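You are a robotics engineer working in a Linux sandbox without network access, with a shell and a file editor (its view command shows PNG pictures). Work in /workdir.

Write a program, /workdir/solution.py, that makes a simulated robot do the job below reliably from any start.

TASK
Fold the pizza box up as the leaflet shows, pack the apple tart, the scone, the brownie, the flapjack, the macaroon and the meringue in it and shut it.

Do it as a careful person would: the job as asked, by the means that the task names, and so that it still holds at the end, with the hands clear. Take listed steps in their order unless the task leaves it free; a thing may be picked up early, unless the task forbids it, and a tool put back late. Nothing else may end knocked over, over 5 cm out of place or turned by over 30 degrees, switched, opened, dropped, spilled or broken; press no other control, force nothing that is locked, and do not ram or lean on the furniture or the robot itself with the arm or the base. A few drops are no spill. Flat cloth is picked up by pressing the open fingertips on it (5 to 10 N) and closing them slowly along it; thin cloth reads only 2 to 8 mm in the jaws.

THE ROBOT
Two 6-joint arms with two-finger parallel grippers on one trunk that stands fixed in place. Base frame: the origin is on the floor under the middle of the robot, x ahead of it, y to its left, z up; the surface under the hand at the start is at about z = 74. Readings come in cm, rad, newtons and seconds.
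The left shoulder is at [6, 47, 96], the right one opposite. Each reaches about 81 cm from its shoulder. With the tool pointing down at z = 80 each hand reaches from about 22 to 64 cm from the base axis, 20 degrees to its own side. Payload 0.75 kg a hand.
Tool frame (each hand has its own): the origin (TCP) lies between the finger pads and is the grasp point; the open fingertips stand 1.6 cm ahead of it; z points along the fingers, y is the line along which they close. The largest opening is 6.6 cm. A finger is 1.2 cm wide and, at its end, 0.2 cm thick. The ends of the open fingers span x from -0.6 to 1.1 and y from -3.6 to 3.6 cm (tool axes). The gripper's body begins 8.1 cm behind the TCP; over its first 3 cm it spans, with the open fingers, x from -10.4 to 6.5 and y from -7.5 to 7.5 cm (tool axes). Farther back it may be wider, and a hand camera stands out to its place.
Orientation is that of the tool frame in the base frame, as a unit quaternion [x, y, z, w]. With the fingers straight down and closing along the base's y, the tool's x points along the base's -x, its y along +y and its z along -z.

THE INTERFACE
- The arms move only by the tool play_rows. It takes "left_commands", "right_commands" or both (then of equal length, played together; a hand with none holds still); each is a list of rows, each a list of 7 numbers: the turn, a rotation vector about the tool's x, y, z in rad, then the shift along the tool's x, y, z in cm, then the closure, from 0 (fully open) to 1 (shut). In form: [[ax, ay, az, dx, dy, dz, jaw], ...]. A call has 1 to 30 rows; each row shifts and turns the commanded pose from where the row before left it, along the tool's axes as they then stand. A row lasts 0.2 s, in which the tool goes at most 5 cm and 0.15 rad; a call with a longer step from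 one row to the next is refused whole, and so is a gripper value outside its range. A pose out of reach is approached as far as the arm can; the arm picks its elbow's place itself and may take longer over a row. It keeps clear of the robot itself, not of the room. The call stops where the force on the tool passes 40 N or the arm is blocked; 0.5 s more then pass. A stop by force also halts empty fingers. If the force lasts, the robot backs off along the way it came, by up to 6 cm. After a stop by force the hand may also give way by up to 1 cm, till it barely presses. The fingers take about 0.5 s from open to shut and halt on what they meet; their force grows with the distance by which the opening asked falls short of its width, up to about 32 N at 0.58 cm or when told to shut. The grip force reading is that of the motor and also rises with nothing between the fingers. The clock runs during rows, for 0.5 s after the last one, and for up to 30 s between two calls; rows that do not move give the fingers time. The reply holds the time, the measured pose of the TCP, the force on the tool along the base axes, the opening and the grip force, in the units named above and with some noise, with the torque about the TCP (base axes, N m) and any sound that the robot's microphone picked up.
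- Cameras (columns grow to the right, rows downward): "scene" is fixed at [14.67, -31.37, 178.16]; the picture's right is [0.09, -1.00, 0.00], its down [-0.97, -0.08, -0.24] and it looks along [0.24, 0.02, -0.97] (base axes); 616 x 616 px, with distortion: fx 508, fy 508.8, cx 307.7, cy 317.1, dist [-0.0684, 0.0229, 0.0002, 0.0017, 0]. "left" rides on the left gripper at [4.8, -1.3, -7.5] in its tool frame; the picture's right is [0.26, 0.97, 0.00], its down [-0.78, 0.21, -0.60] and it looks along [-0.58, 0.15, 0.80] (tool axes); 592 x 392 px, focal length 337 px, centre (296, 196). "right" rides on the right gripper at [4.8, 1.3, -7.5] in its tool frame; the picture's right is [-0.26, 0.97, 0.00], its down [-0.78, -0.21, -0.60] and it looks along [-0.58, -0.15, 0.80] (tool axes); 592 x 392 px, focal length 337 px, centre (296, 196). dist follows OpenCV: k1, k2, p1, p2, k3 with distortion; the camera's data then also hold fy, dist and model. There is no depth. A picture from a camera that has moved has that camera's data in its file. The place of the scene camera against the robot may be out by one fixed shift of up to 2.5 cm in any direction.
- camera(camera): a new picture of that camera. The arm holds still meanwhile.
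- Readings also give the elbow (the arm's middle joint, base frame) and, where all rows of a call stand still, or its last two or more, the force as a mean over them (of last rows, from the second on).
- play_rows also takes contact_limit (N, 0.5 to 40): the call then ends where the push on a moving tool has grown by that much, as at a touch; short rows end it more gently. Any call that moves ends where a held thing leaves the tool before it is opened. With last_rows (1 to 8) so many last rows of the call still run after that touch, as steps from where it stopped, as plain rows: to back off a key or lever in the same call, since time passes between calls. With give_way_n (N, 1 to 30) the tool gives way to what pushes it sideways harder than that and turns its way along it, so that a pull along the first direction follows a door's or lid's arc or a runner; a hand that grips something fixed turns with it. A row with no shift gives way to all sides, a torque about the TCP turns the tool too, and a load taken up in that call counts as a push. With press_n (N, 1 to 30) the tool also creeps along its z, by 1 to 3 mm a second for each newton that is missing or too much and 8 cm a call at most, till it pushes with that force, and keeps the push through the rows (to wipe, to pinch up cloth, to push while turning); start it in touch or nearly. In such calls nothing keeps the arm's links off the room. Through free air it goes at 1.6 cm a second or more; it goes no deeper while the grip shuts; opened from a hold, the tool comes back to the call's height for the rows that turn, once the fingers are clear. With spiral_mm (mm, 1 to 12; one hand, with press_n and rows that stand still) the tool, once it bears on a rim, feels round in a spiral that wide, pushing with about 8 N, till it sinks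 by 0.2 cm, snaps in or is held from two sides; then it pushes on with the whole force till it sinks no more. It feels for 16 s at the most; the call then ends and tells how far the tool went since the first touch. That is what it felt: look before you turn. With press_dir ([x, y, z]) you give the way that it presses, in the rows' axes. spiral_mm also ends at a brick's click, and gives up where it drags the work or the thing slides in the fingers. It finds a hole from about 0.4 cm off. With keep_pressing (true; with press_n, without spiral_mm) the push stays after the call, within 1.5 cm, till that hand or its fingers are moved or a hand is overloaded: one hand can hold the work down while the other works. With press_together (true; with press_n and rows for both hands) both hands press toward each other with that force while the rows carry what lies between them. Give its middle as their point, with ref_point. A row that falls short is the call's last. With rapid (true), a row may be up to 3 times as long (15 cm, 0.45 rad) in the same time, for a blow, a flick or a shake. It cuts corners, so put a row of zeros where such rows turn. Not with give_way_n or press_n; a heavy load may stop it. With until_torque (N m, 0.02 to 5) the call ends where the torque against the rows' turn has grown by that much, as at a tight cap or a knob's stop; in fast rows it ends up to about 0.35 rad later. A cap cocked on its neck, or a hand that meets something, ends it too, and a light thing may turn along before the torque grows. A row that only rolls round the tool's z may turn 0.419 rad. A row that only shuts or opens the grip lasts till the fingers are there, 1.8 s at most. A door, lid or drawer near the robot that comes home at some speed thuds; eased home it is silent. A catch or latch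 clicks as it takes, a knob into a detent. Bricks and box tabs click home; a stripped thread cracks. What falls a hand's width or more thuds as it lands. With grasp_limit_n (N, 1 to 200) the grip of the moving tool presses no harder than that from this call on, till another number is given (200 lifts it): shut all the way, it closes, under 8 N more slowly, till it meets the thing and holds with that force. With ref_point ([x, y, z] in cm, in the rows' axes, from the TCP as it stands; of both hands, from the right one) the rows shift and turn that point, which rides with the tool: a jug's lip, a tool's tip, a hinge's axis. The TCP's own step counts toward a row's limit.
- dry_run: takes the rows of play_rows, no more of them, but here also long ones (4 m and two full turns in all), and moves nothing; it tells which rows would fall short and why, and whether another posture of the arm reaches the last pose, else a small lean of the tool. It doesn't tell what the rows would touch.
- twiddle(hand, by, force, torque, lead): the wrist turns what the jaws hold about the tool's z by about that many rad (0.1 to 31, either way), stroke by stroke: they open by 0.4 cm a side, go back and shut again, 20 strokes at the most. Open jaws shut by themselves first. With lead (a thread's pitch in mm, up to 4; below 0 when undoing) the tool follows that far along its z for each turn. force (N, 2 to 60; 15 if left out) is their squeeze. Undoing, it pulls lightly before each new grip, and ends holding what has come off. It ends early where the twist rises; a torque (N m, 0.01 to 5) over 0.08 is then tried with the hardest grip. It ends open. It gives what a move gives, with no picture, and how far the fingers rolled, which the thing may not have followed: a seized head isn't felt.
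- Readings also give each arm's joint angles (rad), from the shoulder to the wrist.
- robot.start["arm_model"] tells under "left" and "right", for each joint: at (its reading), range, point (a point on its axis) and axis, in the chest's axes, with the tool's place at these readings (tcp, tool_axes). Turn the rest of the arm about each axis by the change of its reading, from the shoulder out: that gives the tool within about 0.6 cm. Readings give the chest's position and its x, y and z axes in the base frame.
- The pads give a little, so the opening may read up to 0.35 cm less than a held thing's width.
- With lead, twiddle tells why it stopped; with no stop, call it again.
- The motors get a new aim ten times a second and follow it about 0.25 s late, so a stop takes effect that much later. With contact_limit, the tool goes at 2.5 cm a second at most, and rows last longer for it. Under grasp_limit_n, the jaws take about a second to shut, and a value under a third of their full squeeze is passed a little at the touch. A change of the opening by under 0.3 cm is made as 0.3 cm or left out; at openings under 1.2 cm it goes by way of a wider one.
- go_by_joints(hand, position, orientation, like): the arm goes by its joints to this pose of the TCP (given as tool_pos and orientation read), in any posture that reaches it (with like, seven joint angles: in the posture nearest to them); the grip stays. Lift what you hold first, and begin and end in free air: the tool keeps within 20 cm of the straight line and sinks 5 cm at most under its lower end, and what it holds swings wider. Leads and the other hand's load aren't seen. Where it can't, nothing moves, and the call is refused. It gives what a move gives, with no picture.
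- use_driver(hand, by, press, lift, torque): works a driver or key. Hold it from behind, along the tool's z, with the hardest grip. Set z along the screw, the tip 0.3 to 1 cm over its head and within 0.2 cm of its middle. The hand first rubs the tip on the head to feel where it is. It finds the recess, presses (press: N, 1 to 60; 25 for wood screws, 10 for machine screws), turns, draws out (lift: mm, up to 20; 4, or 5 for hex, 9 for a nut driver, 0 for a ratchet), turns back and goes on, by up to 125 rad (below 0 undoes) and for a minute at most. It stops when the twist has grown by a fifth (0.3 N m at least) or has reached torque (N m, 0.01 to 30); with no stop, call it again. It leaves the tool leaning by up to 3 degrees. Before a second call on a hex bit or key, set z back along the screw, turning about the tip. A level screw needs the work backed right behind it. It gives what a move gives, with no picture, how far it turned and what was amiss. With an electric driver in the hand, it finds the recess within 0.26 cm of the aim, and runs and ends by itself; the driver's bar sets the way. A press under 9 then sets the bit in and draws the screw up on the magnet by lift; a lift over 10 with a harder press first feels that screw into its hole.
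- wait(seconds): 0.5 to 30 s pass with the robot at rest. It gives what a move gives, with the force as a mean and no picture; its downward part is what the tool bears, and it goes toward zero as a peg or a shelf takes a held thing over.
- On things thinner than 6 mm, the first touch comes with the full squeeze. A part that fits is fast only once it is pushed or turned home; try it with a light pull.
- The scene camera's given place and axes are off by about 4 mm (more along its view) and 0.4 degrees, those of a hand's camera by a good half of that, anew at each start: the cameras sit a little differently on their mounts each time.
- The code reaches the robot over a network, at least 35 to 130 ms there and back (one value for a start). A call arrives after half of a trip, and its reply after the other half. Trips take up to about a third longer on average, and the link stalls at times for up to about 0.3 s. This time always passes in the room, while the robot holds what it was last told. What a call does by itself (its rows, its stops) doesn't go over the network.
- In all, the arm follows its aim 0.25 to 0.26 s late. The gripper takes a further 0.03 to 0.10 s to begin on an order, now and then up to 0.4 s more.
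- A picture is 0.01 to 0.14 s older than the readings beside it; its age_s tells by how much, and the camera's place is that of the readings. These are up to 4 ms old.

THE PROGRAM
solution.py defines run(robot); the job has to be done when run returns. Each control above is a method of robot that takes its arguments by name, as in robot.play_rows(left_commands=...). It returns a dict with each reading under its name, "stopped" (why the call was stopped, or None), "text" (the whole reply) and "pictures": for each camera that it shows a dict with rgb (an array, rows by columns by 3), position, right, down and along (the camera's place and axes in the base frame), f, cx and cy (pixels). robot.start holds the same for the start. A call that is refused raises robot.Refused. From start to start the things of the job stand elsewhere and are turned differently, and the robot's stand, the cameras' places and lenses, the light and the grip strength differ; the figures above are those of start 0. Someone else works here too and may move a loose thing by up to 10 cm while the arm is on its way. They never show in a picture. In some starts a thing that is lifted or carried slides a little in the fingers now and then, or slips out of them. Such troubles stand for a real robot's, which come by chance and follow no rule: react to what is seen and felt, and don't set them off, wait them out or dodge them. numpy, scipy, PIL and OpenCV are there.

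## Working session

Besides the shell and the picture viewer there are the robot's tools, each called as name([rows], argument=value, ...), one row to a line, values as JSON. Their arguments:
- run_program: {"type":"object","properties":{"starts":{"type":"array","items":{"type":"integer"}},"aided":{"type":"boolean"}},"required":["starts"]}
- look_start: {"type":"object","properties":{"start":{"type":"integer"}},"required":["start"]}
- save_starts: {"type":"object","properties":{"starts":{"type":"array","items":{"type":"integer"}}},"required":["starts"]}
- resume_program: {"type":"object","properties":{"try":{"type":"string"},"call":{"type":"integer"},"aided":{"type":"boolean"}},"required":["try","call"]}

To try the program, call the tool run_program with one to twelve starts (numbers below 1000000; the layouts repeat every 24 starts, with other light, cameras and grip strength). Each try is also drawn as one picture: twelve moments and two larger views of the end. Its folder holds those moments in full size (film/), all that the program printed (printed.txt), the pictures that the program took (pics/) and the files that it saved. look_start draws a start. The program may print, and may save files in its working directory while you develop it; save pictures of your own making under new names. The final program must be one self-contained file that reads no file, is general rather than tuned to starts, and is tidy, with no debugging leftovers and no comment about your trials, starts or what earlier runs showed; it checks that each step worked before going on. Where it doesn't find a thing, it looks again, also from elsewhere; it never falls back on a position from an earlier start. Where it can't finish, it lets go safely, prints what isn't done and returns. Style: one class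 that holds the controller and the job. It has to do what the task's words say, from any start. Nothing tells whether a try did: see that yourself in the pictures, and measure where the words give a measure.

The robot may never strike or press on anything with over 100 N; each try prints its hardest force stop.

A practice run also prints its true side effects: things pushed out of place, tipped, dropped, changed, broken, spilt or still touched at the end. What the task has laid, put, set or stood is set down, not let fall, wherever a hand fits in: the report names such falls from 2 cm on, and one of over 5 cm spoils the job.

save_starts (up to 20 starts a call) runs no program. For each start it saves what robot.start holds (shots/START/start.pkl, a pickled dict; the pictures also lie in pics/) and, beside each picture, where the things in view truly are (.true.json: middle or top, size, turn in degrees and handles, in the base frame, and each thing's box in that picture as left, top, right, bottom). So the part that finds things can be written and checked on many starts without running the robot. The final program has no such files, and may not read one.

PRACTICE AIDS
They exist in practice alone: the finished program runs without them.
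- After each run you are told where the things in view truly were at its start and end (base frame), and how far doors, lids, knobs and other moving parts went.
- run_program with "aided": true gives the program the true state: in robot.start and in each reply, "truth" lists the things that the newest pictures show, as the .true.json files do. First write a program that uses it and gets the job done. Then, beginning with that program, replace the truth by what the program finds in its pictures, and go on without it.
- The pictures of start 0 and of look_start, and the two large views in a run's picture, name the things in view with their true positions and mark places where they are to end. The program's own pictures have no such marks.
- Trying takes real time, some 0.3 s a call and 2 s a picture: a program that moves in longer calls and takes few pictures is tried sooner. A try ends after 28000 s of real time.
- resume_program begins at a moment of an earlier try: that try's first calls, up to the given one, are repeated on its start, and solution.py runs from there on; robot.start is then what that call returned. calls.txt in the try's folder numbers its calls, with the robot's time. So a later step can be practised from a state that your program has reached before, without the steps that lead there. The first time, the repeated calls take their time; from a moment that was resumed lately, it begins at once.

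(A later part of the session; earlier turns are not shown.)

```bash
cd /workdir; ls; ls src tmp dev; wc -l src/*.py tmp/*.py; ls runs | tail -5
```

```text
build.py
dev
pics
runs
shots
solution.py
src
start0
tmp
dev:
kin.py
lg.sh
lib0.py
lib1.py
mont.py
vis0.py

src:
a_head.py
b_ctrl.py
c_job.py
d_pack.py
dev.py

tmp:
H.py
L.py
a.png
c_job_old2.py
c_job_old3.py
e.py
id.py
leaf.png
lid.py
m.png
m0.png
m1.png
m2.png
m3.png
pack.py
src_old1
t.py
v.png
  149 src/a_head.py
  130 src/b_ctrl.py
  261 src/c_job.py
   59 src/d_pack.py
   68 src/dev.py
    4 tmp/H.py
  102 tmp/L.py
  248 tmp/c_job_old2.py
  266 tmp/c_job_old3.py
   67 tmp/e.py
   21 tmp/id.py
   62 tmp/lid.py
   21 tmp/pack.py
   12 tmp/t.py
 1470 total
068_start9
069_start9
070_start9
071_start9
072_start9
```

```bash
cd /workdir; cat src/a_head.py src/b_ctrl.py
```

```text
"""Folds a pizza box from its flat blank, packs six pastries in it and shuts it."""
import math
from typing import NamedTuple

import cv2
import numpy as np
from scipy import ndimage
from scipy.spatial.transform import Rotation

TABLE = 74.0
CARD = 0.3
WALL_TOP = 0.67
OPEN = 6.6              # widest opening of the jaws
TIP = 1.6               # the fingertips stand this far ahead of the TCP
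X, Y, UP = np.eye(3)
DOWN = np.diag([-1.0, 1.0, -1.0])

FLAPS = {"right side": (9.65, 0, 0, 5.0), "left side": (-9.65, 0, 180, 5.0),
         "right lid wing": (9.24, 26.5, 0, 4.0), "left lid wing": (-9.24, 26.5, 180, 4.0),
         "lid flap": (0, 34.6, 90, 4.0), "inner wall": (0, -15.84, -90, 4.86), "strip": (0, -15.17, -90, 5.55), "front wall": (0, -10.17, -90, 5.5)}

UPPER_ARM, FOREARM, HAND, ELBOW_OFFSET = 30.594, 30.0, 19.97, 0.1974
JOINT_RANGE = np.array([[-3.054, 3.054], [-1.815, 1.222], [0.035, 3.107],
                        [-3.054, 3.054], [-1.833, 2.199], [-3.054, 3.054]])
JOINT_LAG = np.array([1.5, 11.0, 7.0, 3.0, 3.0, 3.5]) * 1e-3    # rad by which friction holds each joint back
JOINT_GIVE = np.array([11.0, 3.2, 5.2, 12.0, 5.5, 15.0]) * 1e-3  # rad by which each yields to 1 N m
FLANGE = np.array([[0.0, 0, 1], [0, 1, 0], [-1, 0, 0]])


def vec(*values):
    return np.array(values, float)


def unit(v):
    return v / np.linalg.norm(v)


def sind(degrees):
    return math.sin(math.radians(degrees))


def cosd(degrees):
    return math.cos(math.radians(degrees))


def spin(rotation_vector):
    return cv2.Rodrigues(np.asarray(rotation_vector, float))[0]


def turn(axis, degrees):
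    return spin(axis * math.radians(degrees))


def rotvec(matrix):
    return Rotation.from_matrix(matrix).as_rotvec()


def wrap(degrees, period=360):
    return (degrees + period / 2) % period - period / 2


def heading(v):
    return math.degrees(math.atan2(v[1], v[0]))


def mirror(hand):
    return 1 if hand == "right" else -1


def shoulder(hand):
    return vec(6, -47 * mirror(hand), 96)


def forward_kinematics(q, hand):
    m, pitch = mirror(hand), q[1] + q[2] - math.pi / 2
    waist = spin(UP * m * q[0])
    wrist = shoulder(hand) + waist @ vec(UPPER_ARM * math.sin(q[1] + ELBOW_OFFSET) + FOREARM * math.cos(pitch), 0,
                                         UPPER_ARM * math.cos(q[1] + ELBOW_OFFSET) - FOREARM * math.sin(pitch))
    axes = waist @ spin(Y * pitch) @ spin(X * m * q[3]) @ spin(Y * q[4]) @ spin(X * m * q[5]) @ FLANGE
    return wrist + HAND * axes[:, 2], axes


def inverse_kinematics(place, axes, hand, near=None):
    """Joint angles for a tool pose, nearest to `near`; None where the wrist is out of reach."""
    m, wrist = mirror(hand), place - HAND * axes[:, 2] - shoulder(hand)
    waist, radius, span = math.atan2(wrist[1], wrist[0]), math.hypot(*wrist[:2]), np.linalg.norm(wrist)
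    if not 2 < span < UPPER_ARM + FOREARM - 1e-3:
        return None
    lean = math.atan2(radius, wrist[2]) - math.acos((UPPER_ARM ** 2 + span ** 2 - FOREARM ** 2) / (2 * UPPER_ARM * span))
    pitch = math.atan2(UPPER_ARM * math.cos(lean) - wrist[2], radius - UPPER_ARM * math.sin(lean))
    rest = (spin(UP * waist) @ spin(Y * pitch)).T @ axes @ FLANGE.T
    q = vec(m * waist, lean - ELBOW_OFFSET, pitch - lean + ELBOW_OFFSET + math.pi / 2,
            m * math.atan2(rest[1, 0], -rest[2, 0]), math.acos(np.clip(rest[0, 0], -1, 1)),
            m * math.atan2(rest[0, 1], rest[0, 2]))
    if near is None:
        return q
    postures = [q, q * vec(1, 1, 1, 1, -1, 1) + vec(0, 0, 0, math.pi, 0, math.pi)]
    for posture in postures:
        posture[[3, 5]] += 2 * math.pi * np.round((near - posture)[[3, 5]] / (2 * math.pi))
    return min(postures, key=lambda posture: np.abs(posture - near).sum())


def joint_margin(q):
    return -1.0 if q is None else float(np.minimum(q - JOINT_RANGE[:, 0], JOINT_RANGE[:, 1] - q).min())


def gravity_sag(q):
    """How far the shoulder and the elbow come to rest below their command."""
    pitch = q[1] + q[2] - math.pi / 2
    from_elbow = FOREARM * math.cos(pitch) + 10 * math.cos(pitch + q[4])
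    return vec(0, 4.5e-4 * (UPPER_ARM * math.sin(q[1] + ELBOW_OFFSET) + from_elbow), 2e-4 * from_elbow, 0, 0, 0)


def joint_strain(q, hand, push):
    """How far the joints yield when the fingertips push with this force (N)."""
    def work(angles):
        place, axes = forward_kinematics(angles, hand)
        return (place + TIP * axes[:, 2]) @ push / 100

    if not push.any():
        return np.zeros(6)
    return JOINT_GIVE * vec(*((work(q + 1e-4 * one) - work(q)) / 1e-4 for one in np.eye(6)))


def aim(place, axes, opening=None, push=0.0):
    """A waypoint: the pose of the TCP, the opening (None keeps it) and the fingertips' push (a number: downward)."""
    return place, axes, opening, -UP * push if np.isscalar(push) else push


class Pastry(NamedTuple):
    spot: np.ndarray
    round: bool
    length: float
    width: float
    yaw: float

    def distance(self, point):
        """How far a point lies from the pastry's rim, seen from above."""
        local = np.abs(turn(UP, -self.yaw) @ (point - self.spot))[:2]
        if self.round:
            return float(np.linalg.norm(local)) - self.width / 2
        return float(np.linalg.norm(np.maximum(local - (self.length / 2, self.width / 2), 0)))


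class Unfinished(Exception):
    """A step of the job could not be done."""


class PizzaBoxJob:

    # ---------------------------------------------------------------- the arms

    def start_arms(self):
        self.reading = self.robot.start
        self.closure = {"left": 0.0, "right": 0.0}
        self.drag = {hand: np.zeros(6) for hand in self.closure}     # which way each joint last moved
        self.goal, self.command, self.was = {}, {}, {hand: self.joints(hand) for hand in self.closure}
        for hand in self.closure:
            self.rebase(hand)

    def pose(self, hand="right"):
        return (np.array(self.reading[hand + "_tool_pos"], float),
                Rotation.from_quat(self.reading[hand + "_orientation"]).as_matrix())

    def joints(self, hand="right"):
        return np.delete(np.array(self.reading[hand + "_joint angles"], float), 2)

    def opening(self, hand="right"):
        return self.reading[hand + "_opening"]

    def force(self, hand="right"):
        return np.array(self.reading.get(hand + "_mean force", self.reading[hand + "_wrist_force"]), float)

    def solve(self, place, axes, hand, near=None):
        q = inverse_kinematics(place, axes, hand, near)
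        if q is None:
            raise Unfinished("a place is out of the arm's reach")
        return q

    def command_for(self, q, hand):
        """The pose to command so that the soft joints come to rest at q."""
        return forward_kinematics(q - gravity_sag(q) + JOINT_LAG * self.drag[hand], hand)

    def rebase(self, hand):
        """Takes a free hand's measured pose as the start of its next move."""
        q = self.joints(hand)
        exact = inverse_kinematics(*self.pose(hand), hand, q)
        q = q if exact is None else exact
        told = inverse_kinematics(*self.command[hand], hand, q) if hand in self.command else None
        if told is not None:
            stood = np.abs(q - self.was[hand]) < 0.006
            self.drag[hand] = np.where(stood, np.clip((told + gravity_sag(q) - q) / JOINT_LAG, -1, 1), self.drag[hand])
        self.goal[hand] = (*self.pose(hand), np.zeros(3))
        self.command[hand] = self.command_for(q, hand)

    def feel(self, hand="right"):
        """Takes a pressing hand's measured pose and push as the start of its next move.

        Returns by how much the joints' command lies beyond what these two explain."""
        q, push = self.solve(*self.pose(hand), hand, self.joints(hand)), -self.force(hand)
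        self.goal[hand] = (*self.pose(hand), push)
        return self.solve(*self.command[hand], hand, q) - q - joint_strain(q, hand, push)

    def move(self, *waypoints, hand="right", step=3.0, swing=6.5, loaded=False, bias=None, **options):
        """Goes through the waypoints by at most step cm and swing degrees a row; tells whether nothing stopped it.

        A loaded hand goes on from where it was told to be, a free one from where it is."""
        if not loaded:
            self.rebase(hand)
        (place, axes, push), sent, closure = self.goal[hand], self.command[hand], self.closure[hand]
        self.was[hand] = self.joints(hand)
        q = self.solve(place, axes, hand, self.was[hand])
        strained = q + joint_strain(q, hand, push)
        rows, states = [], []
        for to_place, to_axes, opening, to_push in waypoints:
            to_closure = closure if opening is None else float(np.clip(1 - opening / OPEN, 0, 1))
            twist = rotvec(axes.T @ to_axes)
            count = math.ceil(max(np.linalg.norm(to_place - place) / step, math.degrees(np.linalg.norm(twist)) / swing,
                                  np.linalg.norm(to_push - push) / 8, 0.5) - 1e-6)
            for part in np.arange(1, count + 1) / count:
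                goal = place + (to_place - place) * part, axes @ spin(twist * part), push + (to_push - push) * part
                q, before = self.solve(*goal[:2], hand, q), strained
                strained = q + joint_strain(q, hand, goal[2])
                self.drag[hand] = np.clip(self.drag[hand] + (strained - before) / 0.003, -1, 1)
                command = self.command_for(strained, hand) if bias is None else forward_kinematics(strained + bias, hand)
                jaw = closure + (to_closure - closure) * part
                roll, way = rotvec(sent[1].T @ command[1]), command[0] - sent[0]
                pieces = math.ceil(max(np.linalg.norm(roll) / 0.148, np.linalg.norm(way) / 4.9, 1))
                for _ in range(pieces):
                    rows.append([float(v) for v in (*(roll / pieces), *(sent[1].T @ way / pieces), jaw)])
                    sent = sent[0] + way / pieces, sent[1] @ spin(roll / pieces)
                    states.append((goal, sent, jaw, self.drag[hand]))
            place, axes, push, closure = to_place, to_axes, to_push, to_closure
        for first in range(0, len(rows), 30):
            batch = rows[first:first + 30]
            self.reading = self.robot.play_rows(**{hand + "_commands": batch}, **options)
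            self.goal[hand], self.command[hand], self.closure[hand], self.drag[hand] = states[first + len(batch) - 1]
            if self.reading["stopped"] or "out of reach" in self.reading["text"]:
                self.goal[hand], self.command[hand] = (*self.pose(hand), np.zeros(3)), self.pose(hand)
                self.drag[hand] = np.clip(gravity_sag(self.joints(hand)) / JOINT_LAG, -1, 1)
                if self.closure[hand] < 1:
                    self.closure[hand] = float(np.clip(1 - self.opening(hand) / OPEN, 0, 1))
                return False
        return True

    def settle(self, place, axes, hand="right", opening=None, within=0.15, **options):
        """Goes to a pose in free air and corrects what the joints fall short by."""
        for _ in range(3):
            self.move(aim(place, axes, opening), hand=hand, **options)
            now, now_axes = self.pose(hand)
            tips = now + TIP * now_axes[:, 2] - place - TIP * axes[:, 2]
            if np.linalg.norm(tips) < within and np.linalg.norm(rotvec(now_axes.T @ axes)) < 0.015:
                return

    def shift(self, by, hand="right", opening=None, **options):
        place, axes = self.goal[hand][:2] if options.get("loaded") else self.pose(hand)
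        return self.move(aim(place + by, axes, opening), hand=hand, **options)

    def grip(self, opening, hand="right", **options):
        place, axes, push = self.goal[hand]
        return self.move(aim(place, axes, opening, push), hand=hand, loaded=True, **options)

    def pause(self, seconds):
        self.reading = self.robot.wait(seconds=seconds)

    def travel(self, place, axes, hand="right", opening=None, floor=9.5):
        """Goes to a pose through the air, by the joints, with the TCP at least floor cm over the table."""
        now, now_axes = self.pose(hand)
        start, end = (vec(*p[:2], max(p[2], TABLE + floor)) for p in (now, place))
        first, last = self.solve(start, now_axes, hand, self.joints(hand)), self.solve(end, axes, hand)
        way = [aim(start, now_axes)] if start[2] > now[2] + 0.1 else []
        count = math.ceil(max(np.abs(last - first).max() / 0.11, np.linalg.norm(end - start) / 3.5, 1))
        for part in np.arange(1, count + 1) / count:
            on_way, way_axes = forward_kinematics(first + (last - first) * part, hand)
            on_way[2] = max(on_way[2], TABLE + floor)
            way.append(aim(on_way, way_axes, opening))
        if end[2] > place[2]:
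            way.append(aim(place, axes, opening))
        return self.move(*way, hand=hand, step=4.0, swing=7.5)
```

```bash
cd /workdir; cat src/c_job.py src/d_pack.py
```

```text
    def __init__(self, robot):
        self.robot = robot
        self.start_arms()

    # ---------------------------------------------------------------- folding

    def at(self, x, y, z=0.0):
        return self.centre + turn(UP, self.yaw) @ vec(x, y, z)

    def crease(self, name):
        """A point of a flap's crease on the table, the way out along the flat flap, and the flap's width."""
        x, y, out, width = FLAPS[name]
        self.origin = vec(x, y, 0)
        return self.at(x, y), turn(UP, self.yaw + out) @ X, width

    def stance(self, hinge, out, least, most):
        """The hand's axes across a crease that keep the joints off their limits while it rolls from least to most.

        Also tells which finger is the outer one, how far the tip's corner hangs down and how far the roll can go."""
        axis, best = np.cross(out, UP), None
        for lean in (0, 8, -8, 16, -16, 24, -24):
            for outer in (1, -1):
                axes = turn(out, lean) @ np.column_stack([np.cross(UP, outer * out), outer * out, -UP])
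                q, worst, reached = None, 0.25, least
                for roll in np.linspace(least, most, 16):
                    rolled = turn(axis, roll) @ axes
                    q = inverse_kinematics(hinge + 2 * rolled[:, 1] * outer - 0.5 * rolled[:, 2], rolled, "right", q)
                    if joint_margin(q) < 0.08:
                        break
                    worst, reached = min(worst, joint_margin(q), abs(q[4]) - 0.08), roll
                score = reached / 50 + worst - abs(lean) * 1e-3
                if best is None or score > best[0]:
                    best = score, axes, outer, max(0.6 * axes[2, 0], -1.1 * axes[2, 0]), reached
        return best[1:]

    def finger_aim(self, tip, axes, finger, opening, push=0.0, closing=None):
        """The waypoint that puts one fingertip (or with 0 their middle) at tip."""
        return aim(tip - axes @ vec(0, finger * opening / 2, TIP), axes, opening if closing is None else closing, push)

    def persist(self, *waypoints, **options):
        """A loaded move that goes on where it is cut short only because the card has shifted in the jaws."""
        if self.move(*waypoints, loaded=True, **options):
            return True
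        if "left the tool" not in (self.reading["stopped"] or ""):
            return False
        place, axes = self.pose()
        gaps = [np.linalg.norm(w[0] - place) + 5 * np.linalg.norm(rotvec(axes.T @ w[1])) for w in waypoints]
        return self.move(*waypoints[int(np.argmin(gaps)):], loaded=True, **options)

    def pivot(self, out, finger, push, roll=0.0, opening=None, closing=None, slide=0.0, gain=0.7, rate=2.5, back=0.0, **options):
        """Rolls the hand and changes its opening about a fingertip that presses with the given push.

        With closing the jaws are told to close without the hand making up for it."""
        bias, now = self.feel(), self.opening()
        place, axes, felt = self.goal["right"]
        tip, to = place + axes @ vec(0, finger * now / 2, TIP - back), now if opening is None else opening
        count, way = math.ceil(max(abs(roll) / rate, abs(to - now) / 0.4, 1)), []
        for part in np.arange(1, count + 1) / count:
            rolled = turn(np.cross(out, UP), roll * part) @ axes
            goal = self.finger_aim(tip + out * slide * part + back * rolled[:, 2], rolled, finger,
                                   now + (to - now) * part, felt + (push - felt) * gain * min(1, 2 * part))
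            way.append(aim(*goal[:2], closing if opening is None else goal[2], goal[3]))
        return self.move(*way, way[-1], way[-1], loaded=True, bias=bias, swing=8, **options)

    def bearing(self, out):
        """Where the table's push on the fingertips acts: from -0.5 at the inner tip to 0.5 at the outer one."""
        force, moment = self.force(), np.array(self.reading["right_moment"])
        return (100 * moment @ np.cross(out, UP) - TIP * force @ out) / max(force[2], 5.0) / self.opening()

    def prise(self, name, angle):
        """Raises a flat or low flap: one fingertip pins the card behind the crease, the other lifts the flap's edge."""
        hinge, out, width = self.crease(name)
        axes, outer, heel, most = self.stance(hinge, out, -8, 48)
        reach = width * cosd(angle)
        wide, axes = min(OPEN, reach + 1.9), turn(np.cross(out, UP), -7) @ axes

        def grasp(fold):
            press, pinch = np.interp(fold, (16, 40, 70), (28, 21, 16)), np.interp(fold + angle, (14, 24, 36, 56), (19, 15, 10, 6))
            return -press * (UP + 0.42 * out), float(pinch)

        above = self.finger_aim(hinge + out * (reach + 0.7) + UP * (heel + 0.8), axes, outer, wide)
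        self.travel(above[0] + UP * (1 + width * sind(angle)), axes, opening=wide)
        self.settle(*above[:2])
        self.shift(-0.7 * UP, step=0.5)
        for _ in range(4):
            if self.force()[2] > 2.5:
                break
            self.pivot(out, outer, -5 * UP, gain=1)
        self.tell('touch')
        self.pivot(out, outer, -3 * UP - 2.5 * out, slide=-1.0, gain=1)
        self.tell('slid')
        push, pinch = grasp(angle)
        self.pivot(out, outer, push, gain=0.85, roll=1.5)
        for _ in range(14):
            if self.bearing(out) < 0.25:
                break
            self.pivot(out, outer, push, roll=0.7)
        self.tell(f'level {math.degrees(math.asin(outer*self.pose()[1][2,1])):.1f} b {self.bearing(out):.2f}')
        self.pivot(out, -outer, push, closing=reach - 0.3, grasp_limit_n=7)
        self.pivot(out, -outer, push, closing=self.opening() - 0.8, grasp_limit_n=pinch)
        self.tell(f'pinch b {self.bearing(out):.2f}')
        rolled = -2
        while rolled < most - 1 and (self.reading["right_gripper_force"] > 2.5 or angle > 18) and self.opening() > 2.5:
            roll = min(np.interp(rolled + angle, (0, 8, 25), (1.5, 3, 6)), most - rolled)
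            rolled += roll
            push, pinch = grasp(angle + 1.25 * rolled)
            self.pivot(out, -outer, push, roll=roll, closing=self.opening() - 0.8, grasp_limit_n=pinch)
            self.tell(f'rolled {rolled:.0f}')
        self.pivot(out, -outer, -8 * UP, closing=min(OPEN, self.opening() + 0.8))
        self.pivot(out, -outer, -8 * UP, roll=min(0, 6 - rolled), opening=OPEN, rate=7, grasp_limit_n=200)
        self.shift(0.4 * out + UP * (2.5 + width * sind(angle + 20)), step=1.5)
        self.tell('off')

    def fold_over(self, name, angle, to, lean=40, hold=2, flat=False):
        """Folds a half-raised flap by closing the jaws on it, with one fingertip pinning the card behind its crease."""
        hinge, out, width = self.crease(name)
        axes, outer, heel, lean = self.stance(hinge, out, -3, lean)
        overhang = max(width * cosd(angle), 0) + CARD / 2
        inset = min(OPEN - 0.6 - overhang, width + 0.3)

        def gap(fold, roll):
            if fold < 90 + roll:
                return width * cosd(fold - roll) + CARD / 2 * (sind(fold - roll) - sind(roll)) + inset * cosd(roll)
            return (inset * sind(fold) + CARD / 2 * (1 + cosd(fold))) / sind(fold - roll)

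        while width * cosd(to - lean) + inset * cosd(lean) < 0.45:
            to -= 1
        tip = hinge - inset * out + UP * (CARD + heel)
        above = self.finger_aim(tip + UP * (width * sind(angle) + 0.8), axes, -outer, OPEN)
        self.travel(above[0] + UP, axes, opening=OPEN)
        self.settle(*above[:2])
        self.move(self.finger_aim(tip + 0.4 * UP, axes, -outer, OPEN), self.finger_aim(tip, axes, -outer, OPEN, 5), step=0.8)
        push = -18 * UP - 3 * out
        self.pivot(out, -outer, push, gain=0.9)
        self.tell(f'down inset {inset:.1f} to {to} lean {lean:.0f}')
        upright, rolled = min(to, 90 + lean), 0.0
        for part in (0.33, 0.67, 1):
            fold = angle + (upright - angle) * part
            self.pivot(out, -outer, push, roll=lean * part - rolled, opening=min(OPEN, gap(fold, lean * part)), rate=5,
                       grasp_limit_n=20)
            rolled = lean * part
            self.tell(f'fold {fold:.0f}')
        self.pivot(out, -outer, push, opening=gap(to, lean) - 0.05)
        self.tell(f'fold {to:.0f}')
        if flat:
            for _ in range(2):
                self.pivot(out, outer, -14 * UP, roll=-lean / 2, rate=5)
                self.tell('flat')
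            self.pivot(out, outer, -14 * UP)
            self.pause(hold)
            self.tell('flat')
            self.pivot(out, outer, -4 * UP)
            place, axes = self.pose()
            self.move(aim(place + UP * 1.5 + out * 0.3, axes), aim(place + UP * 3 + out * 1.3, axes), aim(place + UP * 6 + out * 2.5, axes), step=1.0)
            self.tell('off')
            return
        self.pause(hold)
        self.pivot(out, -outer, push / 2, roll=-lean / 2, opening=min(OPEN, inset + 2.2), rate=7, grasp_limit_n=200)
        self.pivot(out, -outer, push / 3, roll=-lean / 2, opening=OPEN, rate=7)
        self.shift(UP * (width + 1.5), step=1.5)
        self.tell('off')

    def take_flap(self, name, angle, along):
        """Grips a standing flap by its faces; returns the pose of the hand."""
        hinge, out, width = self.crease(name)
        hinge = hinge + turn(UP, self.yaw) @ Y * along
        axes, outer, heel, _ = self.stance(hinge, out, angle - 90, 0)
        rolled = turn(np.cross(out, UP), angle - 90)
        above, astride = (self.finger_aim(hinge + rolled @ UP * radius, rolled @ axes, 0, 4) for radius in (width + 1, width - 2.1))
        self.travel(*above[:2], opening=2.6)
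        self.move(aim(*astride[:2]), step=1.5)
        self.tell('astride')
        self.grip(0, grasp_limit_n=200)
        self.tell('gripped')
        return astride[:2]

    def carry(self, name, angle, x, y, yaw):
        """Slides the box to a place by one of its standing sides."""
        place, axes = self.take_flap(name, angle, along=4.0)
        change, goal, way = wrap(yaw - self.yaw), vec(x, y, TABLE), []
        for part in np.linspace(0, 1, 5)[1:]:
            turned = turn(UP, change * part)
            way.append(aim(self.centre + (goal - self.centre) * part + turned @ (place - self.centre), turned @ axes, 0))
        self.persist(*way, step=1.0, swing=2.5)
        self.tell('carried')
        self.move(aim(*way[-1][:2], 2.6), aim(*way[-1][:2], 2.6), aim(way[-1][0] + 5 * UP, way[-1][1]), loaded=True, step=1.5)
        self.tell('off')

    def fold_ear(self, name, angle, to, hold=10):
        """Takes an ear by its faces and swings it in about its upright crease."""
        side, end = (1 if "right" in name else -1), (1 if "back" in name else -1)
        self.origin = vec(9.65 * side, 9.82 * end, 0)
        lean = self.angles["right side" if side > 0 else "left side"]
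        box = turn(UP, self.yaw)
        up = box @ vec(side * cosd(lean), 0, sind(lean))
        hinge, along = self.at(9.65 * side, 9.82 * end, CARD / 2), box @ Y * end

        def holding(fold, opening, finger, height=2.9, push=0.0):
            reach = turn(up, fold * side * end) @ along
            axes = np.column_stack([finger * reach, np.cross(-up, finger * reach), -up])
            return self.finger_aim(hinge + reach * (4.9 - 0.25 * finger) + up * height, axes, 0, opening, push)

        def margin(finger):
            return min(joint_margin(inverse_kinematics(*holding(f, 0, finger)[:2], "right", near)) for f in folds
                       for near in [inverse_kinematics(*holding((angle + to) / 2, 0, finger)[:2], "right")])

        folds = np.linspace(angle, to, 24)
        finger = max((1, -1), key=margin)
        print('   finger', finger, margin(1), margin(-1))
        self.travel(*holding(angle, 3, finger, 6)[:2], opening=3)
        self.move(holding(angle, 3, finger), step=1.5)
        self.tell('astride')
        self.grip(0, grasp_limit_n=200)
        self.tell('gripped')
        for chunk in np.array_split(folds[1:], 4):
            self.persist(*(holding(f, 0, finger, push=5.0) for f in chunk))
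            self.tell(f'ear {chunk[-1]:.0f}')
        self.pause(hold)
        rest = 0.65 * (to - 14)
        self.persist(*(holding(f, 0, finger) for f in np.linspace(to, rest, 10)[1:]))
        self.tell('back')
        self.move(holding(rest, 2.5, finger), holding(rest, 2.5, finger), holding(rest, 2.5, finger, 6.5), loaded=True, step=1.5)
        self.tell('off')

    def roll_in(self, wall, hook):
        """Rolls the inner wall over the ears: a fingertip leans on it till they give way, the other finger backs the front wall."""
        hinge, out, _ = self.crease("front wall")
        axes, outer, heel, _ = self.stance(hinge, out, -3, 3)

        def way(angle):
            return out * cosd(angle) + UP * sind(angle)

        def leading(wall, slope, opening=OPEN, clear=0.0):
            tip = (hinge + UP * (CARD / 2 + heel) + 5.0 * way(wall) + WALL_TOP * way(wall + 9)
                   + 3.9 * way(slope) + (CARD / 2 + clear) * way(slope - 90))
            return self.finger_aim(tip, axes, -outer, opening)

        def fingertip(finger):
            place, now_axes = self.pose()
            return place + now_axes @ vec(0, finger * self.opening() / 2, TIP)

        above = leading(wall, wall + hook, clear=1.0)
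        self.travel(above[0] + 2 * UP, axes, opening=OPEN, floor=11.5)
        self.settle(*above[:2])
        self.move(leading(wall, wall + hook), leading(wall + 3, 155), leading(62, 170), leading(76, 187), leading(84, 197, 5.2),
                  leading(90, 203, 4.0), step=0.5, loaded=True, grasp_limit_n=10)
        self.tell('led')
        level = fingertip(-outer)[2]
        for _ in range(40):
            self.pivot(out, -outer, -29 * UP, closing=self.opening() - 0.6)
            self.pause(8)
            self.tell('lean')
            if fingertip(-outer)[2] < level - 1.5:
                break
        backing = fingertip(outer)
        for opening, height in ((2.6, 2.2), (2.0, 1.7), (1.4, 1.3), (0.9, 1.2)):
            self.persist(self.finger_aim(vec(*backing[:2], TABLE + height + heel), axes, outer, opening, closing=opening - 0.4), step=0.4, grasp_limit_n=20)
            self.tell(f'close {opening}')
        self.grip(0, grasp_limit_n=200)
        self.tell('pinch')

    # ---------------------------------------------------------------- packing

    def grasp_axes(self, jaw, tilt):
        """The hand's axes with the jaws closing along the heading jaw and the fingers tilted about that line."""
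        return turn(UP, jaw - 90) @ turn(Y, -tilt) @ DOWN

    def grasp_place(self, spot, axes, floor=0.0):
        """The TCP's place for a pastry at spot, with the fingertips' lowest corner just over the floor."""
        corner = max(0.6 * axes[2, 0], -1.1 * axes[2, 0]) - TIP * axes[2, 2]
        height = corner + 0.45
        ahead = (height - 1.2) / -axes[2, 2]
        return vec(*(spot - ahead * axes[:, 2] - 0.25 * axes[:, 0])[:2], TABLE + floor + height)

    def reachable(self, place, axes, hand):
        """Whether the arm gets there, and 7 cm higher, without being stretched out or near a joint's stop."""
        postures = [inverse_kinematics(place + UP * up, axes, hand) for up in (0, 7)]
        return all(joint_margin(q) > 0.1 and q[2] > 0.42 and q[4] > 0.15 for q in postures)

    def best_grasp(self, pastry, others, hand, steepest):
        """The cheapest (cost, jaw heading, tilt, width) with room for the fingers, or None."""
        if pastry.round:
            ways = [(jaw, pastry.width) for jaw in range(-180, 180, 15)]
        else:
            ways = [(pastry.yaw + quarter, pastry.width if quarter % 180 else pastry.length) for quarter in (0, 90, 180, 270)]
        radial, found = heading(pastry.spot - shoulder(hand)), []
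        for jaw, width in ways:
            fingers = [pastry.spot + side * turn(UP, jaw) @ X * min(OPEN, width + 2) / 2 for side in (-1, 1)]
            room = min([other.distance(finger) for other in others for finger in fingers] + [2.0])
            for tilt in range(0, steepest + 1, 3):
                axes = self.grasp_axes(jaw, tilt)
                if self.reachable(self.grasp_place(pastry.spot, axes), axes, hand):
                    cost = tilt + 20 * (2 - room) ** 2 + abs(wrap(jaw - 90 - radial)) / 15 + 12 * (width > 5)
                    found.append((cost, jaw, tilt, width))
                    break
        return min(found, default=None)

    def pick(self, pastry, hand, grasp):
        _, jaw, tilt, width = grasp
        axes, wide = self.grasp_axes(jaw, tilt), min(OPEN, width + 2)
        place = self.grasp_place(pastry.spot, axes)
        self.travel(place + 6 * UP, axes, hand, opening=wide, floor=9)
        self.settle(place + 3 * UP, axes, hand)
        self.move(aim(place, axes), hand=hand, step=1.0)
        self.tell('astride', hand)
        self.grip(0, hand, grasp_limit_n=3)
        self.tell('gripped', hand)
        return self.pose(hand)[0] - place

    def set_down(self, spot, axes, hand, floor, clear, offset):
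        place = self.grasp_place(spot, axes, floor) + UP * offset[2]
        self.travel(place + UP * clear, axes, hand, floor=place[2] + clear - TABLE)
        self.tell('over', hand)
        self.move(aim(place + UP, axes), hand=hand, step=1.5)
        self.move(aim(place, axes), hand=hand, step=0.4)
        self.tell('down', hand)
        self.grip(min(OPEN, self.opening(hand) + 1.1), hand)
        self.shift(UP * max(clear, 5), hand, step=1.5)
        self.tell('up', hand)
```

```bash
cd /workdir; cat src/dev.py build.py tmp/pack.py tmp/lid.py; cat dev/lg.sh
```

```text
# ======================================================= development harness
import pickle, base64, time, re
np.set_printoptions(precision=2, suppress=True, linewidth=220)
LOG=open('log.txt','w')
def log(*a):
    print(*a,file=LOG); LOG.flush()
class Spy:
    def __init__(s, robot, n):
        s.r=robot; s.start=robot.start; s.Refused=robot.Refused; s.n=n; s.truth={}; s.fresh=[]; s.note(robot.start)
    def note(s, r):
        if r.get('truth'):
            s.fresh=[t['name'] for t in r['truth']]
            for t in r['truth']: s.truth[t['name']]=t
        return r
    def __getattr__(s, k):
        def f(**kw):
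            r=getattr(s.r,k)(**kw); s.n+=1
            if r.get('stopped'): log(f'  [{s.n}] STOP', r['stopped'].replace('stopped in ','').replace(' (right hand)','')[:70])
            for l in r['text'].split('\n'):
                if 'out of reach' in l or 'sound' in l or 'hear' in l or 'click' in l or 'thud' in l: log(f'  [{s.n}] !!', l[:200])
            return s.note(r)
        return f
SHORT={'right side':'Rs','left side':'Ls','front wall':'Fw','wall top':'Wt','inner wall':'Iw','right front ear':'Rfe','left front ear':'Lfe','right back ear':'Rbe','left back ear':'Lbe','back wall':'Bw','lid':'Lid','right lid wing':'Rw','left lid wing':'Lw','lid flap':'Fl'}
class Dev(PizzaBoxJob):
    def true_box(s):
        T=s.robot.truth; b=T['pizza box']; c=vec(*b['centre'][:2],TABLE); yaw=b['yaw']
        P={'right side':(9.65,0),'left side':(-9.65,0),'front wall':(0,-10.17),'back wall':(0,10.16)}
        pr=[(vec(*P[k],0),vec(*T['pizza box '+k]['pivot'][:2],TABLE)) for k in P if 'pizza box '+k in s.robot.fresh]+[(vec(0,0,0),c)]
        if len(pr)>2:
            a=np.array([p[0] for p in pr]); w=np.array([p[1] for p in pr]); a0,w0=a.mean(0),w.mean(0); a=a-a0; w=w-w0
            yaw=math.degrees(math.atan2((a[:,0]*w[:,1]-a[:,1]*w[:,0]).sum(),(a[:,:2]*w[:,:2]).sum())); c=w0-turn(UP,yaw)@a0
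        return c,yaw
    def observe(s):
        s.centre,s.yaw=s.true_box(); s.angles=s.true_angles()
    def true_angles(s): return {k[10:]:t['now'] for k,t in s.robot.truth.items() if 'now' in t}
    def fold(s,name):
        a=s.true_angles(); return a.get(name,0)+(a.get('wall top',0) if name=='inner wall' else 0)
    def tell(s,tag='',hand='right'):
        origin=getattr(s,'origin',None)
        p,R=s.pose(hand); o=s.opening(hand); txt=''
        if s.robot.truth:
            c,yaw=s.true_box(); B=turn(UP,yaw); b=s.robot.truth['pizza box']
            tips=[B.T@(p+R@vec(0,k*o/2,TIP)-c)-(0 if origin is None else origin) for k in (-1,1)]
            txt=f"{np.round(tips[0],1)}{np.round(tips[1],1)} box {c[0]:.1f},{c[1]:.1f},{yaw%360:.1f}"+(f" z{b['centre'][2]} t{b['tilt']}" if b['tilt'] or b['centre'][2]>74.2 else '')+' '+' '.join(f"{SHORT[k]}={v:.0f}" for k,v in s.true_angles().items() if abs(v)>1.5 and 'pizza box '+k in s.robot.fresh)
        r=s.reading
        log(re.sub(' +',' ',f"{s.robot.n} {tag}: op {o:.2f}/{r[hand+'_gripper_force']:.0f} F{np.round(s.force(hand)).astype(int)} M{np.round(r[hand+'_moment'],1)} {txt}").replace('[ ','['))
    def mark(s,name):
        s.pause(0.5)
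        st={k:v for k,v in s.__dict__.items() if k not in ('robot','reading') and not k.startswith('_')}
        pickle.dump((s.robot.n,st,s.robot.truth),open(f'mark_{name}.pkl','wb')); print(f'== mark {name} at call {s.robot.n}, t={s.reading["time"]}')
def stand(d,name,target=80,most=139,lean=40):
    for k in range(7):
        d.observe(); a=d.fold(name); log('--',name,a)
        if a>target: break
        if a<33: d.prise('strip' if name=='inner wall' and a<5 else name,max(a,0))
        else: d.fold_over(name,a,most,lean)
    d.observe(); print(name,'stands at',d.fold(name),'after',k)
def place(d,name):
    d.observe()
    if np.linalg.norm(d.centre[:2]-(42,-46))>2 or abs(wrap(d.yaw-180))>4: d.carry(name,d.angles[name],42,-46,180); d.observe()
def survey(d):
    d.travel(vec(24,-76,104),turn(UP,-60)@DOWN); d.robot.camera(camera='scene')
def make(robot):
    if STATE is None: return Dev(Spy(robot,0))
    n,st,truth=pickle.loads(base64.b64decode(STATE)); spy=Spy(robot,n); spy.truth={**truth,**spy.truth}
    d=Dev(spy); d.__dict__.update(st); return d
"""build.py experiment.py [run_dir mark]"""
import sys,glob,base64,pickle
src=''.join(open(f).read() for f in sorted(glob.glob('/workdir/src/[a-z]_*.py')))
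if sys.argv[1]=='final':
    src+=open('/workdir/src/run.py').read()
else:
    st=None
    if len(sys.argv)>2:
        raw=open(glob.glob(f'/workdir/runs/{sys.argv[2]}*/mark_{sys.argv[3]}.pkl')[0],'rb').read(); st=base64.b64encode(raw).decode()
        print('resume call',pickle.loads(raw)[0])
    src+=open('/workdir/src/dev.py').read()+f'STATE={st!r}\n'+open(sys.argv[1]).read()
open('/workdir/solution.py','w').write(src); compile(src,'solution.py','exec')
NAMES=('apple tart','scone','brownie','flapjack','macaroon','meringue')
def true_pastries(d):
    T=d.robot.truth
    return {n:Pastry(vec(*T[n]['centre'][:2],TABLE),n not in('brownie','flapjack'),T[n]['size'][0],T[n]['size'][1],T[n]['yaw']) for n in NAMES}
def pack(d):
    left=list(NAMES); cells=[(x,y) for y in (4.4,-3.4) for x in (5.5,0,-5.5)]
    while left:
        d.observe(); P=true_pastries(d)
        n=min(left,key=lambda n:np.linalg.norm(P[n].spot-shoulder('right'))); others=[P[m] for m in left if m!=n]
        g=d.best_grasp(P[n],others,'right',15); log('--',n,P[n].spot,g)
        if g is not None:
            off=d.pick(P[n],'right',g); x,y=cells.pop(0)
            d.set_down(d.at(x,y),d.grasp_axes(d.yaw-90,g[2]),'right',CARD,6.2,off); left.remove(n)
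            log('   lies',turn(UP,-d.yaw)@(vec(*d.robot.truth[n]['centre'])-d.centre),d.robot.truth[n]['tilt'],(x,y))
        else:
            g,hand=min(((d.best_grasp(P[n],others,h,42),h) for h in('left','right')),key=lambda o:o[0][0] if o[0] else 1e9); log('   relay',hand,g)
            if hand=='left': d.travel(vec(36,-30,100),DOWN)
            off=d.pick(P[n],hand,g); spot=vec(38,-2,TABLE)
            d.set_down(spot,d.grasp_axes(heading(spot-shoulder(hand))+90,g[2]),hand,0,1.2,off)
            log('   lies',d.robot.truth[n]['centre'],d.robot.truth[n]['tilt'])
            if hand=='left': d.travel(vec(32,35,100),DOWN,'left')
def say(d,t,hand='right'):
    d.tell(t,hand); T=d.robot.truth
    if 'pizza box lid' in d.robot.fresh:
        c,yaw=d.true_box(); p=turn(UP,-yaw)@(vec(*T['pizza box lid']['pivot'])-c); log(f"        Bw~{math.degrees(math.atan2(p[2]-0.15,p[1]-10.16)):.0f}")
def hold(d):
    d.observe(); d.origin=vec(9.65,0,0)
    axes=d.grasp_axes(d.yaw+180,45); tip=d.at(9.65,-4.3,3.1)
    a=d.finger_aim(tip,axes,0,2.6)
    d.travel(a[0]+4*UP,axes,'left',opening=2.6,floor=11); d.settle(a[0]+3*UP,axes,'left'); d.tell('above','left')
    d.move(aim(*a[:2]),hand='left',step=1.0); d.tell('astride','left'); d.grip(0,'left',grasp_limit_n=200); d.tell('held','left')
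    d.move(aim(*d.goal['left'][:2],0,5),hand='left',loaded=True); d.tell('pressed','left')
def let_go(d,far=True):
    d.move(aim(*d.goal['left'][:2],0,0),hand='left',loaded=True)
    d.grip(2.2,'left'); ax=d.pose('left')[1]; d.shift(-9*ax[:,2]+UP,'left',step=1.5)
    if far: d.travel(vec(32,35,100),DOWN,'left')
def lift(d):
    d.observe()
    hinge,out,width=d.crease('lid flap')
    axis=np.cross(out,UP); back=d.at(-2,10.16,0.15); d.origin=vec(0,10.16,0)
    ang=d.angles['lid flap']; outer=-1
    def holding(bw,lid,opening,radius=1.8,pull=0,lag=0):
        R=turn(axis,bw+lid); rolled=R@turn(axis,ang-90-lag)
        axes=np.column_stack([np.cross(UP,outer*out),outer*out,-UP])
        return d.finger_aim(back+turn(axis,bw)@out*5.07+R@(out*19.37)+rolled@UP*radius,rolled@axes,0,opening,R@out*pull)
    d.travel(*holding(0,0,4,5)[:2],opening=4); d.move(holding(0,0,4),step=1.5); d.tell('astride')
    d.grip(0,grasp_limit_n=200); d.tell('gripped')
    def at(t,pull=1.5): return holding(t*0.9,t*0.1,0,pull=np.interp(t,(10,30),(0,pull)),lag=np.interp(t,(0,20,70,100),(0,8,12,24)))
    for a in range(0,100,20):
        d.persist(*(at(l) for l in np.linspace(a,a+20,7)[1:])); say(d,f'lift {a+20}')
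        if d.robot.truth['pizza box']['tilt']>10: return
    d.pause(2); say(d,'paused')
    d.persist(*(holding(t*0.9,t*0.1,0,lag=np.interp(t,(45,55,96),(0,-15,20))) for t in range(96,44,-3))); say(d,'back')
    d.move(holding(40,5,3),holding(40,5,3),holding(40,5,3,7),loaded=True,step=1.5); say(d,'off')
def pushing(d,theta,r=16.5,clear=0.0,push=0.0,back=0.0):
    out=turn(UP,d.yaw)@Y; axis=np.cross(out,UP)
    tip=d.at(0,10.16,0.15)+turn(axis,min(theta,88))@out*5.07+turn(axis,theta)@(out*r-UP*(0.35+clear))+out*back
    axes=turn(axis,-np.interp(theta,(30,60,110,165),(50,42,30,0)))@np.column_stack([np.cross(UP,-out),-out,-UP])
    return d.finger_aim(tip,axes,0,0,push)
def behind(d,bw,theta,r=16.5,clear=0.0):
    out=turn(UP,d.yaw)@Y; axis=np.cross(out,UP)
    tip=d.at(0,10.16,0.15)+turn(axis,bw)@out*5.07+turn(axis,theta)@(out*r-UP*(0.35+clear))
    axes=turn(axis,-np.interp(theta,(30,60,110,165),(50,42,30,0)))@np.column_stack([np.cross(UP,-out),-out,-UP])
    return d.finger_aim(tip,axes,0,0)
def lid_state(d):
    T=d.robot.truth; c,yaw=d.true_box(); p=turn(UP,-yaw)@(vec(*T['pizza box lid']['pivot'])-c)
    bw=math.degrees(math.atan2(p[2]-0.15,p[1]-10.16)); return bw,bw+T['pizza box lid']['now']
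def shut(d,r=16.5):
    d.observe(); bw,th=lid_state(d); log('lid',bw,th)
    w=behind(d,bw,th,r=24,clear=2.5); d.move(aim(d.pose()[0]+5*UP,d.pose()[1],0)); d.travel(w[0]+UP*10,w[1],opening=0,floor=28)
    d.move(w,behind(d,bw,th,r=r,clear=2.5),step=1.5); say(d,'behind')
    for t0,t1 in zip(*(lambda a:(a[:-1],a[1:]))(np.linspace(th,112,4))):
        d.move(*(behind(d,np.interp(t,(th,110),(bw,90)),t,r) for t in np.linspace(t0,t1,8)[1:]),loaded=True); say(d,f'push {t1:.0f}')
    let_go(d); d.mark('ajar'); say(d,'ajar')
    for t in range(112,180,10):
        d.move(behind(d,90,t+5,r),behind(d,90,min(180,t+10),r),loaded=True,step=0.8); say(d,f'push {t+10}')
        if d.force()[2]>12: break
    d.robot.camera(camera='scene'); d.mark('down')
    out=turn(UP,d.yaw)@Y
    for k in range(3): d.pivot(out,0,-12*UP-3*out,closing=0); say(d,'press')
    d.mark('pressed')
    d.pivot(out,0,-2*UP,closing=0)
    d.shift(10*UP,step=0.7); d.pause(2); say(d,'off')
#!/bin/bash
# lg.sh run [exclude-regex] [drop-fields-regex]
f=$(ls -d /workdir/runs/$1*/log.txt|head -1)
grep -v -E "${2:-zzzz}" $f | sed -E "s/ (${3:-zzz})=-?[0-9]+//g; s/ M\[[^]]*\]/${M:+&}/"
```

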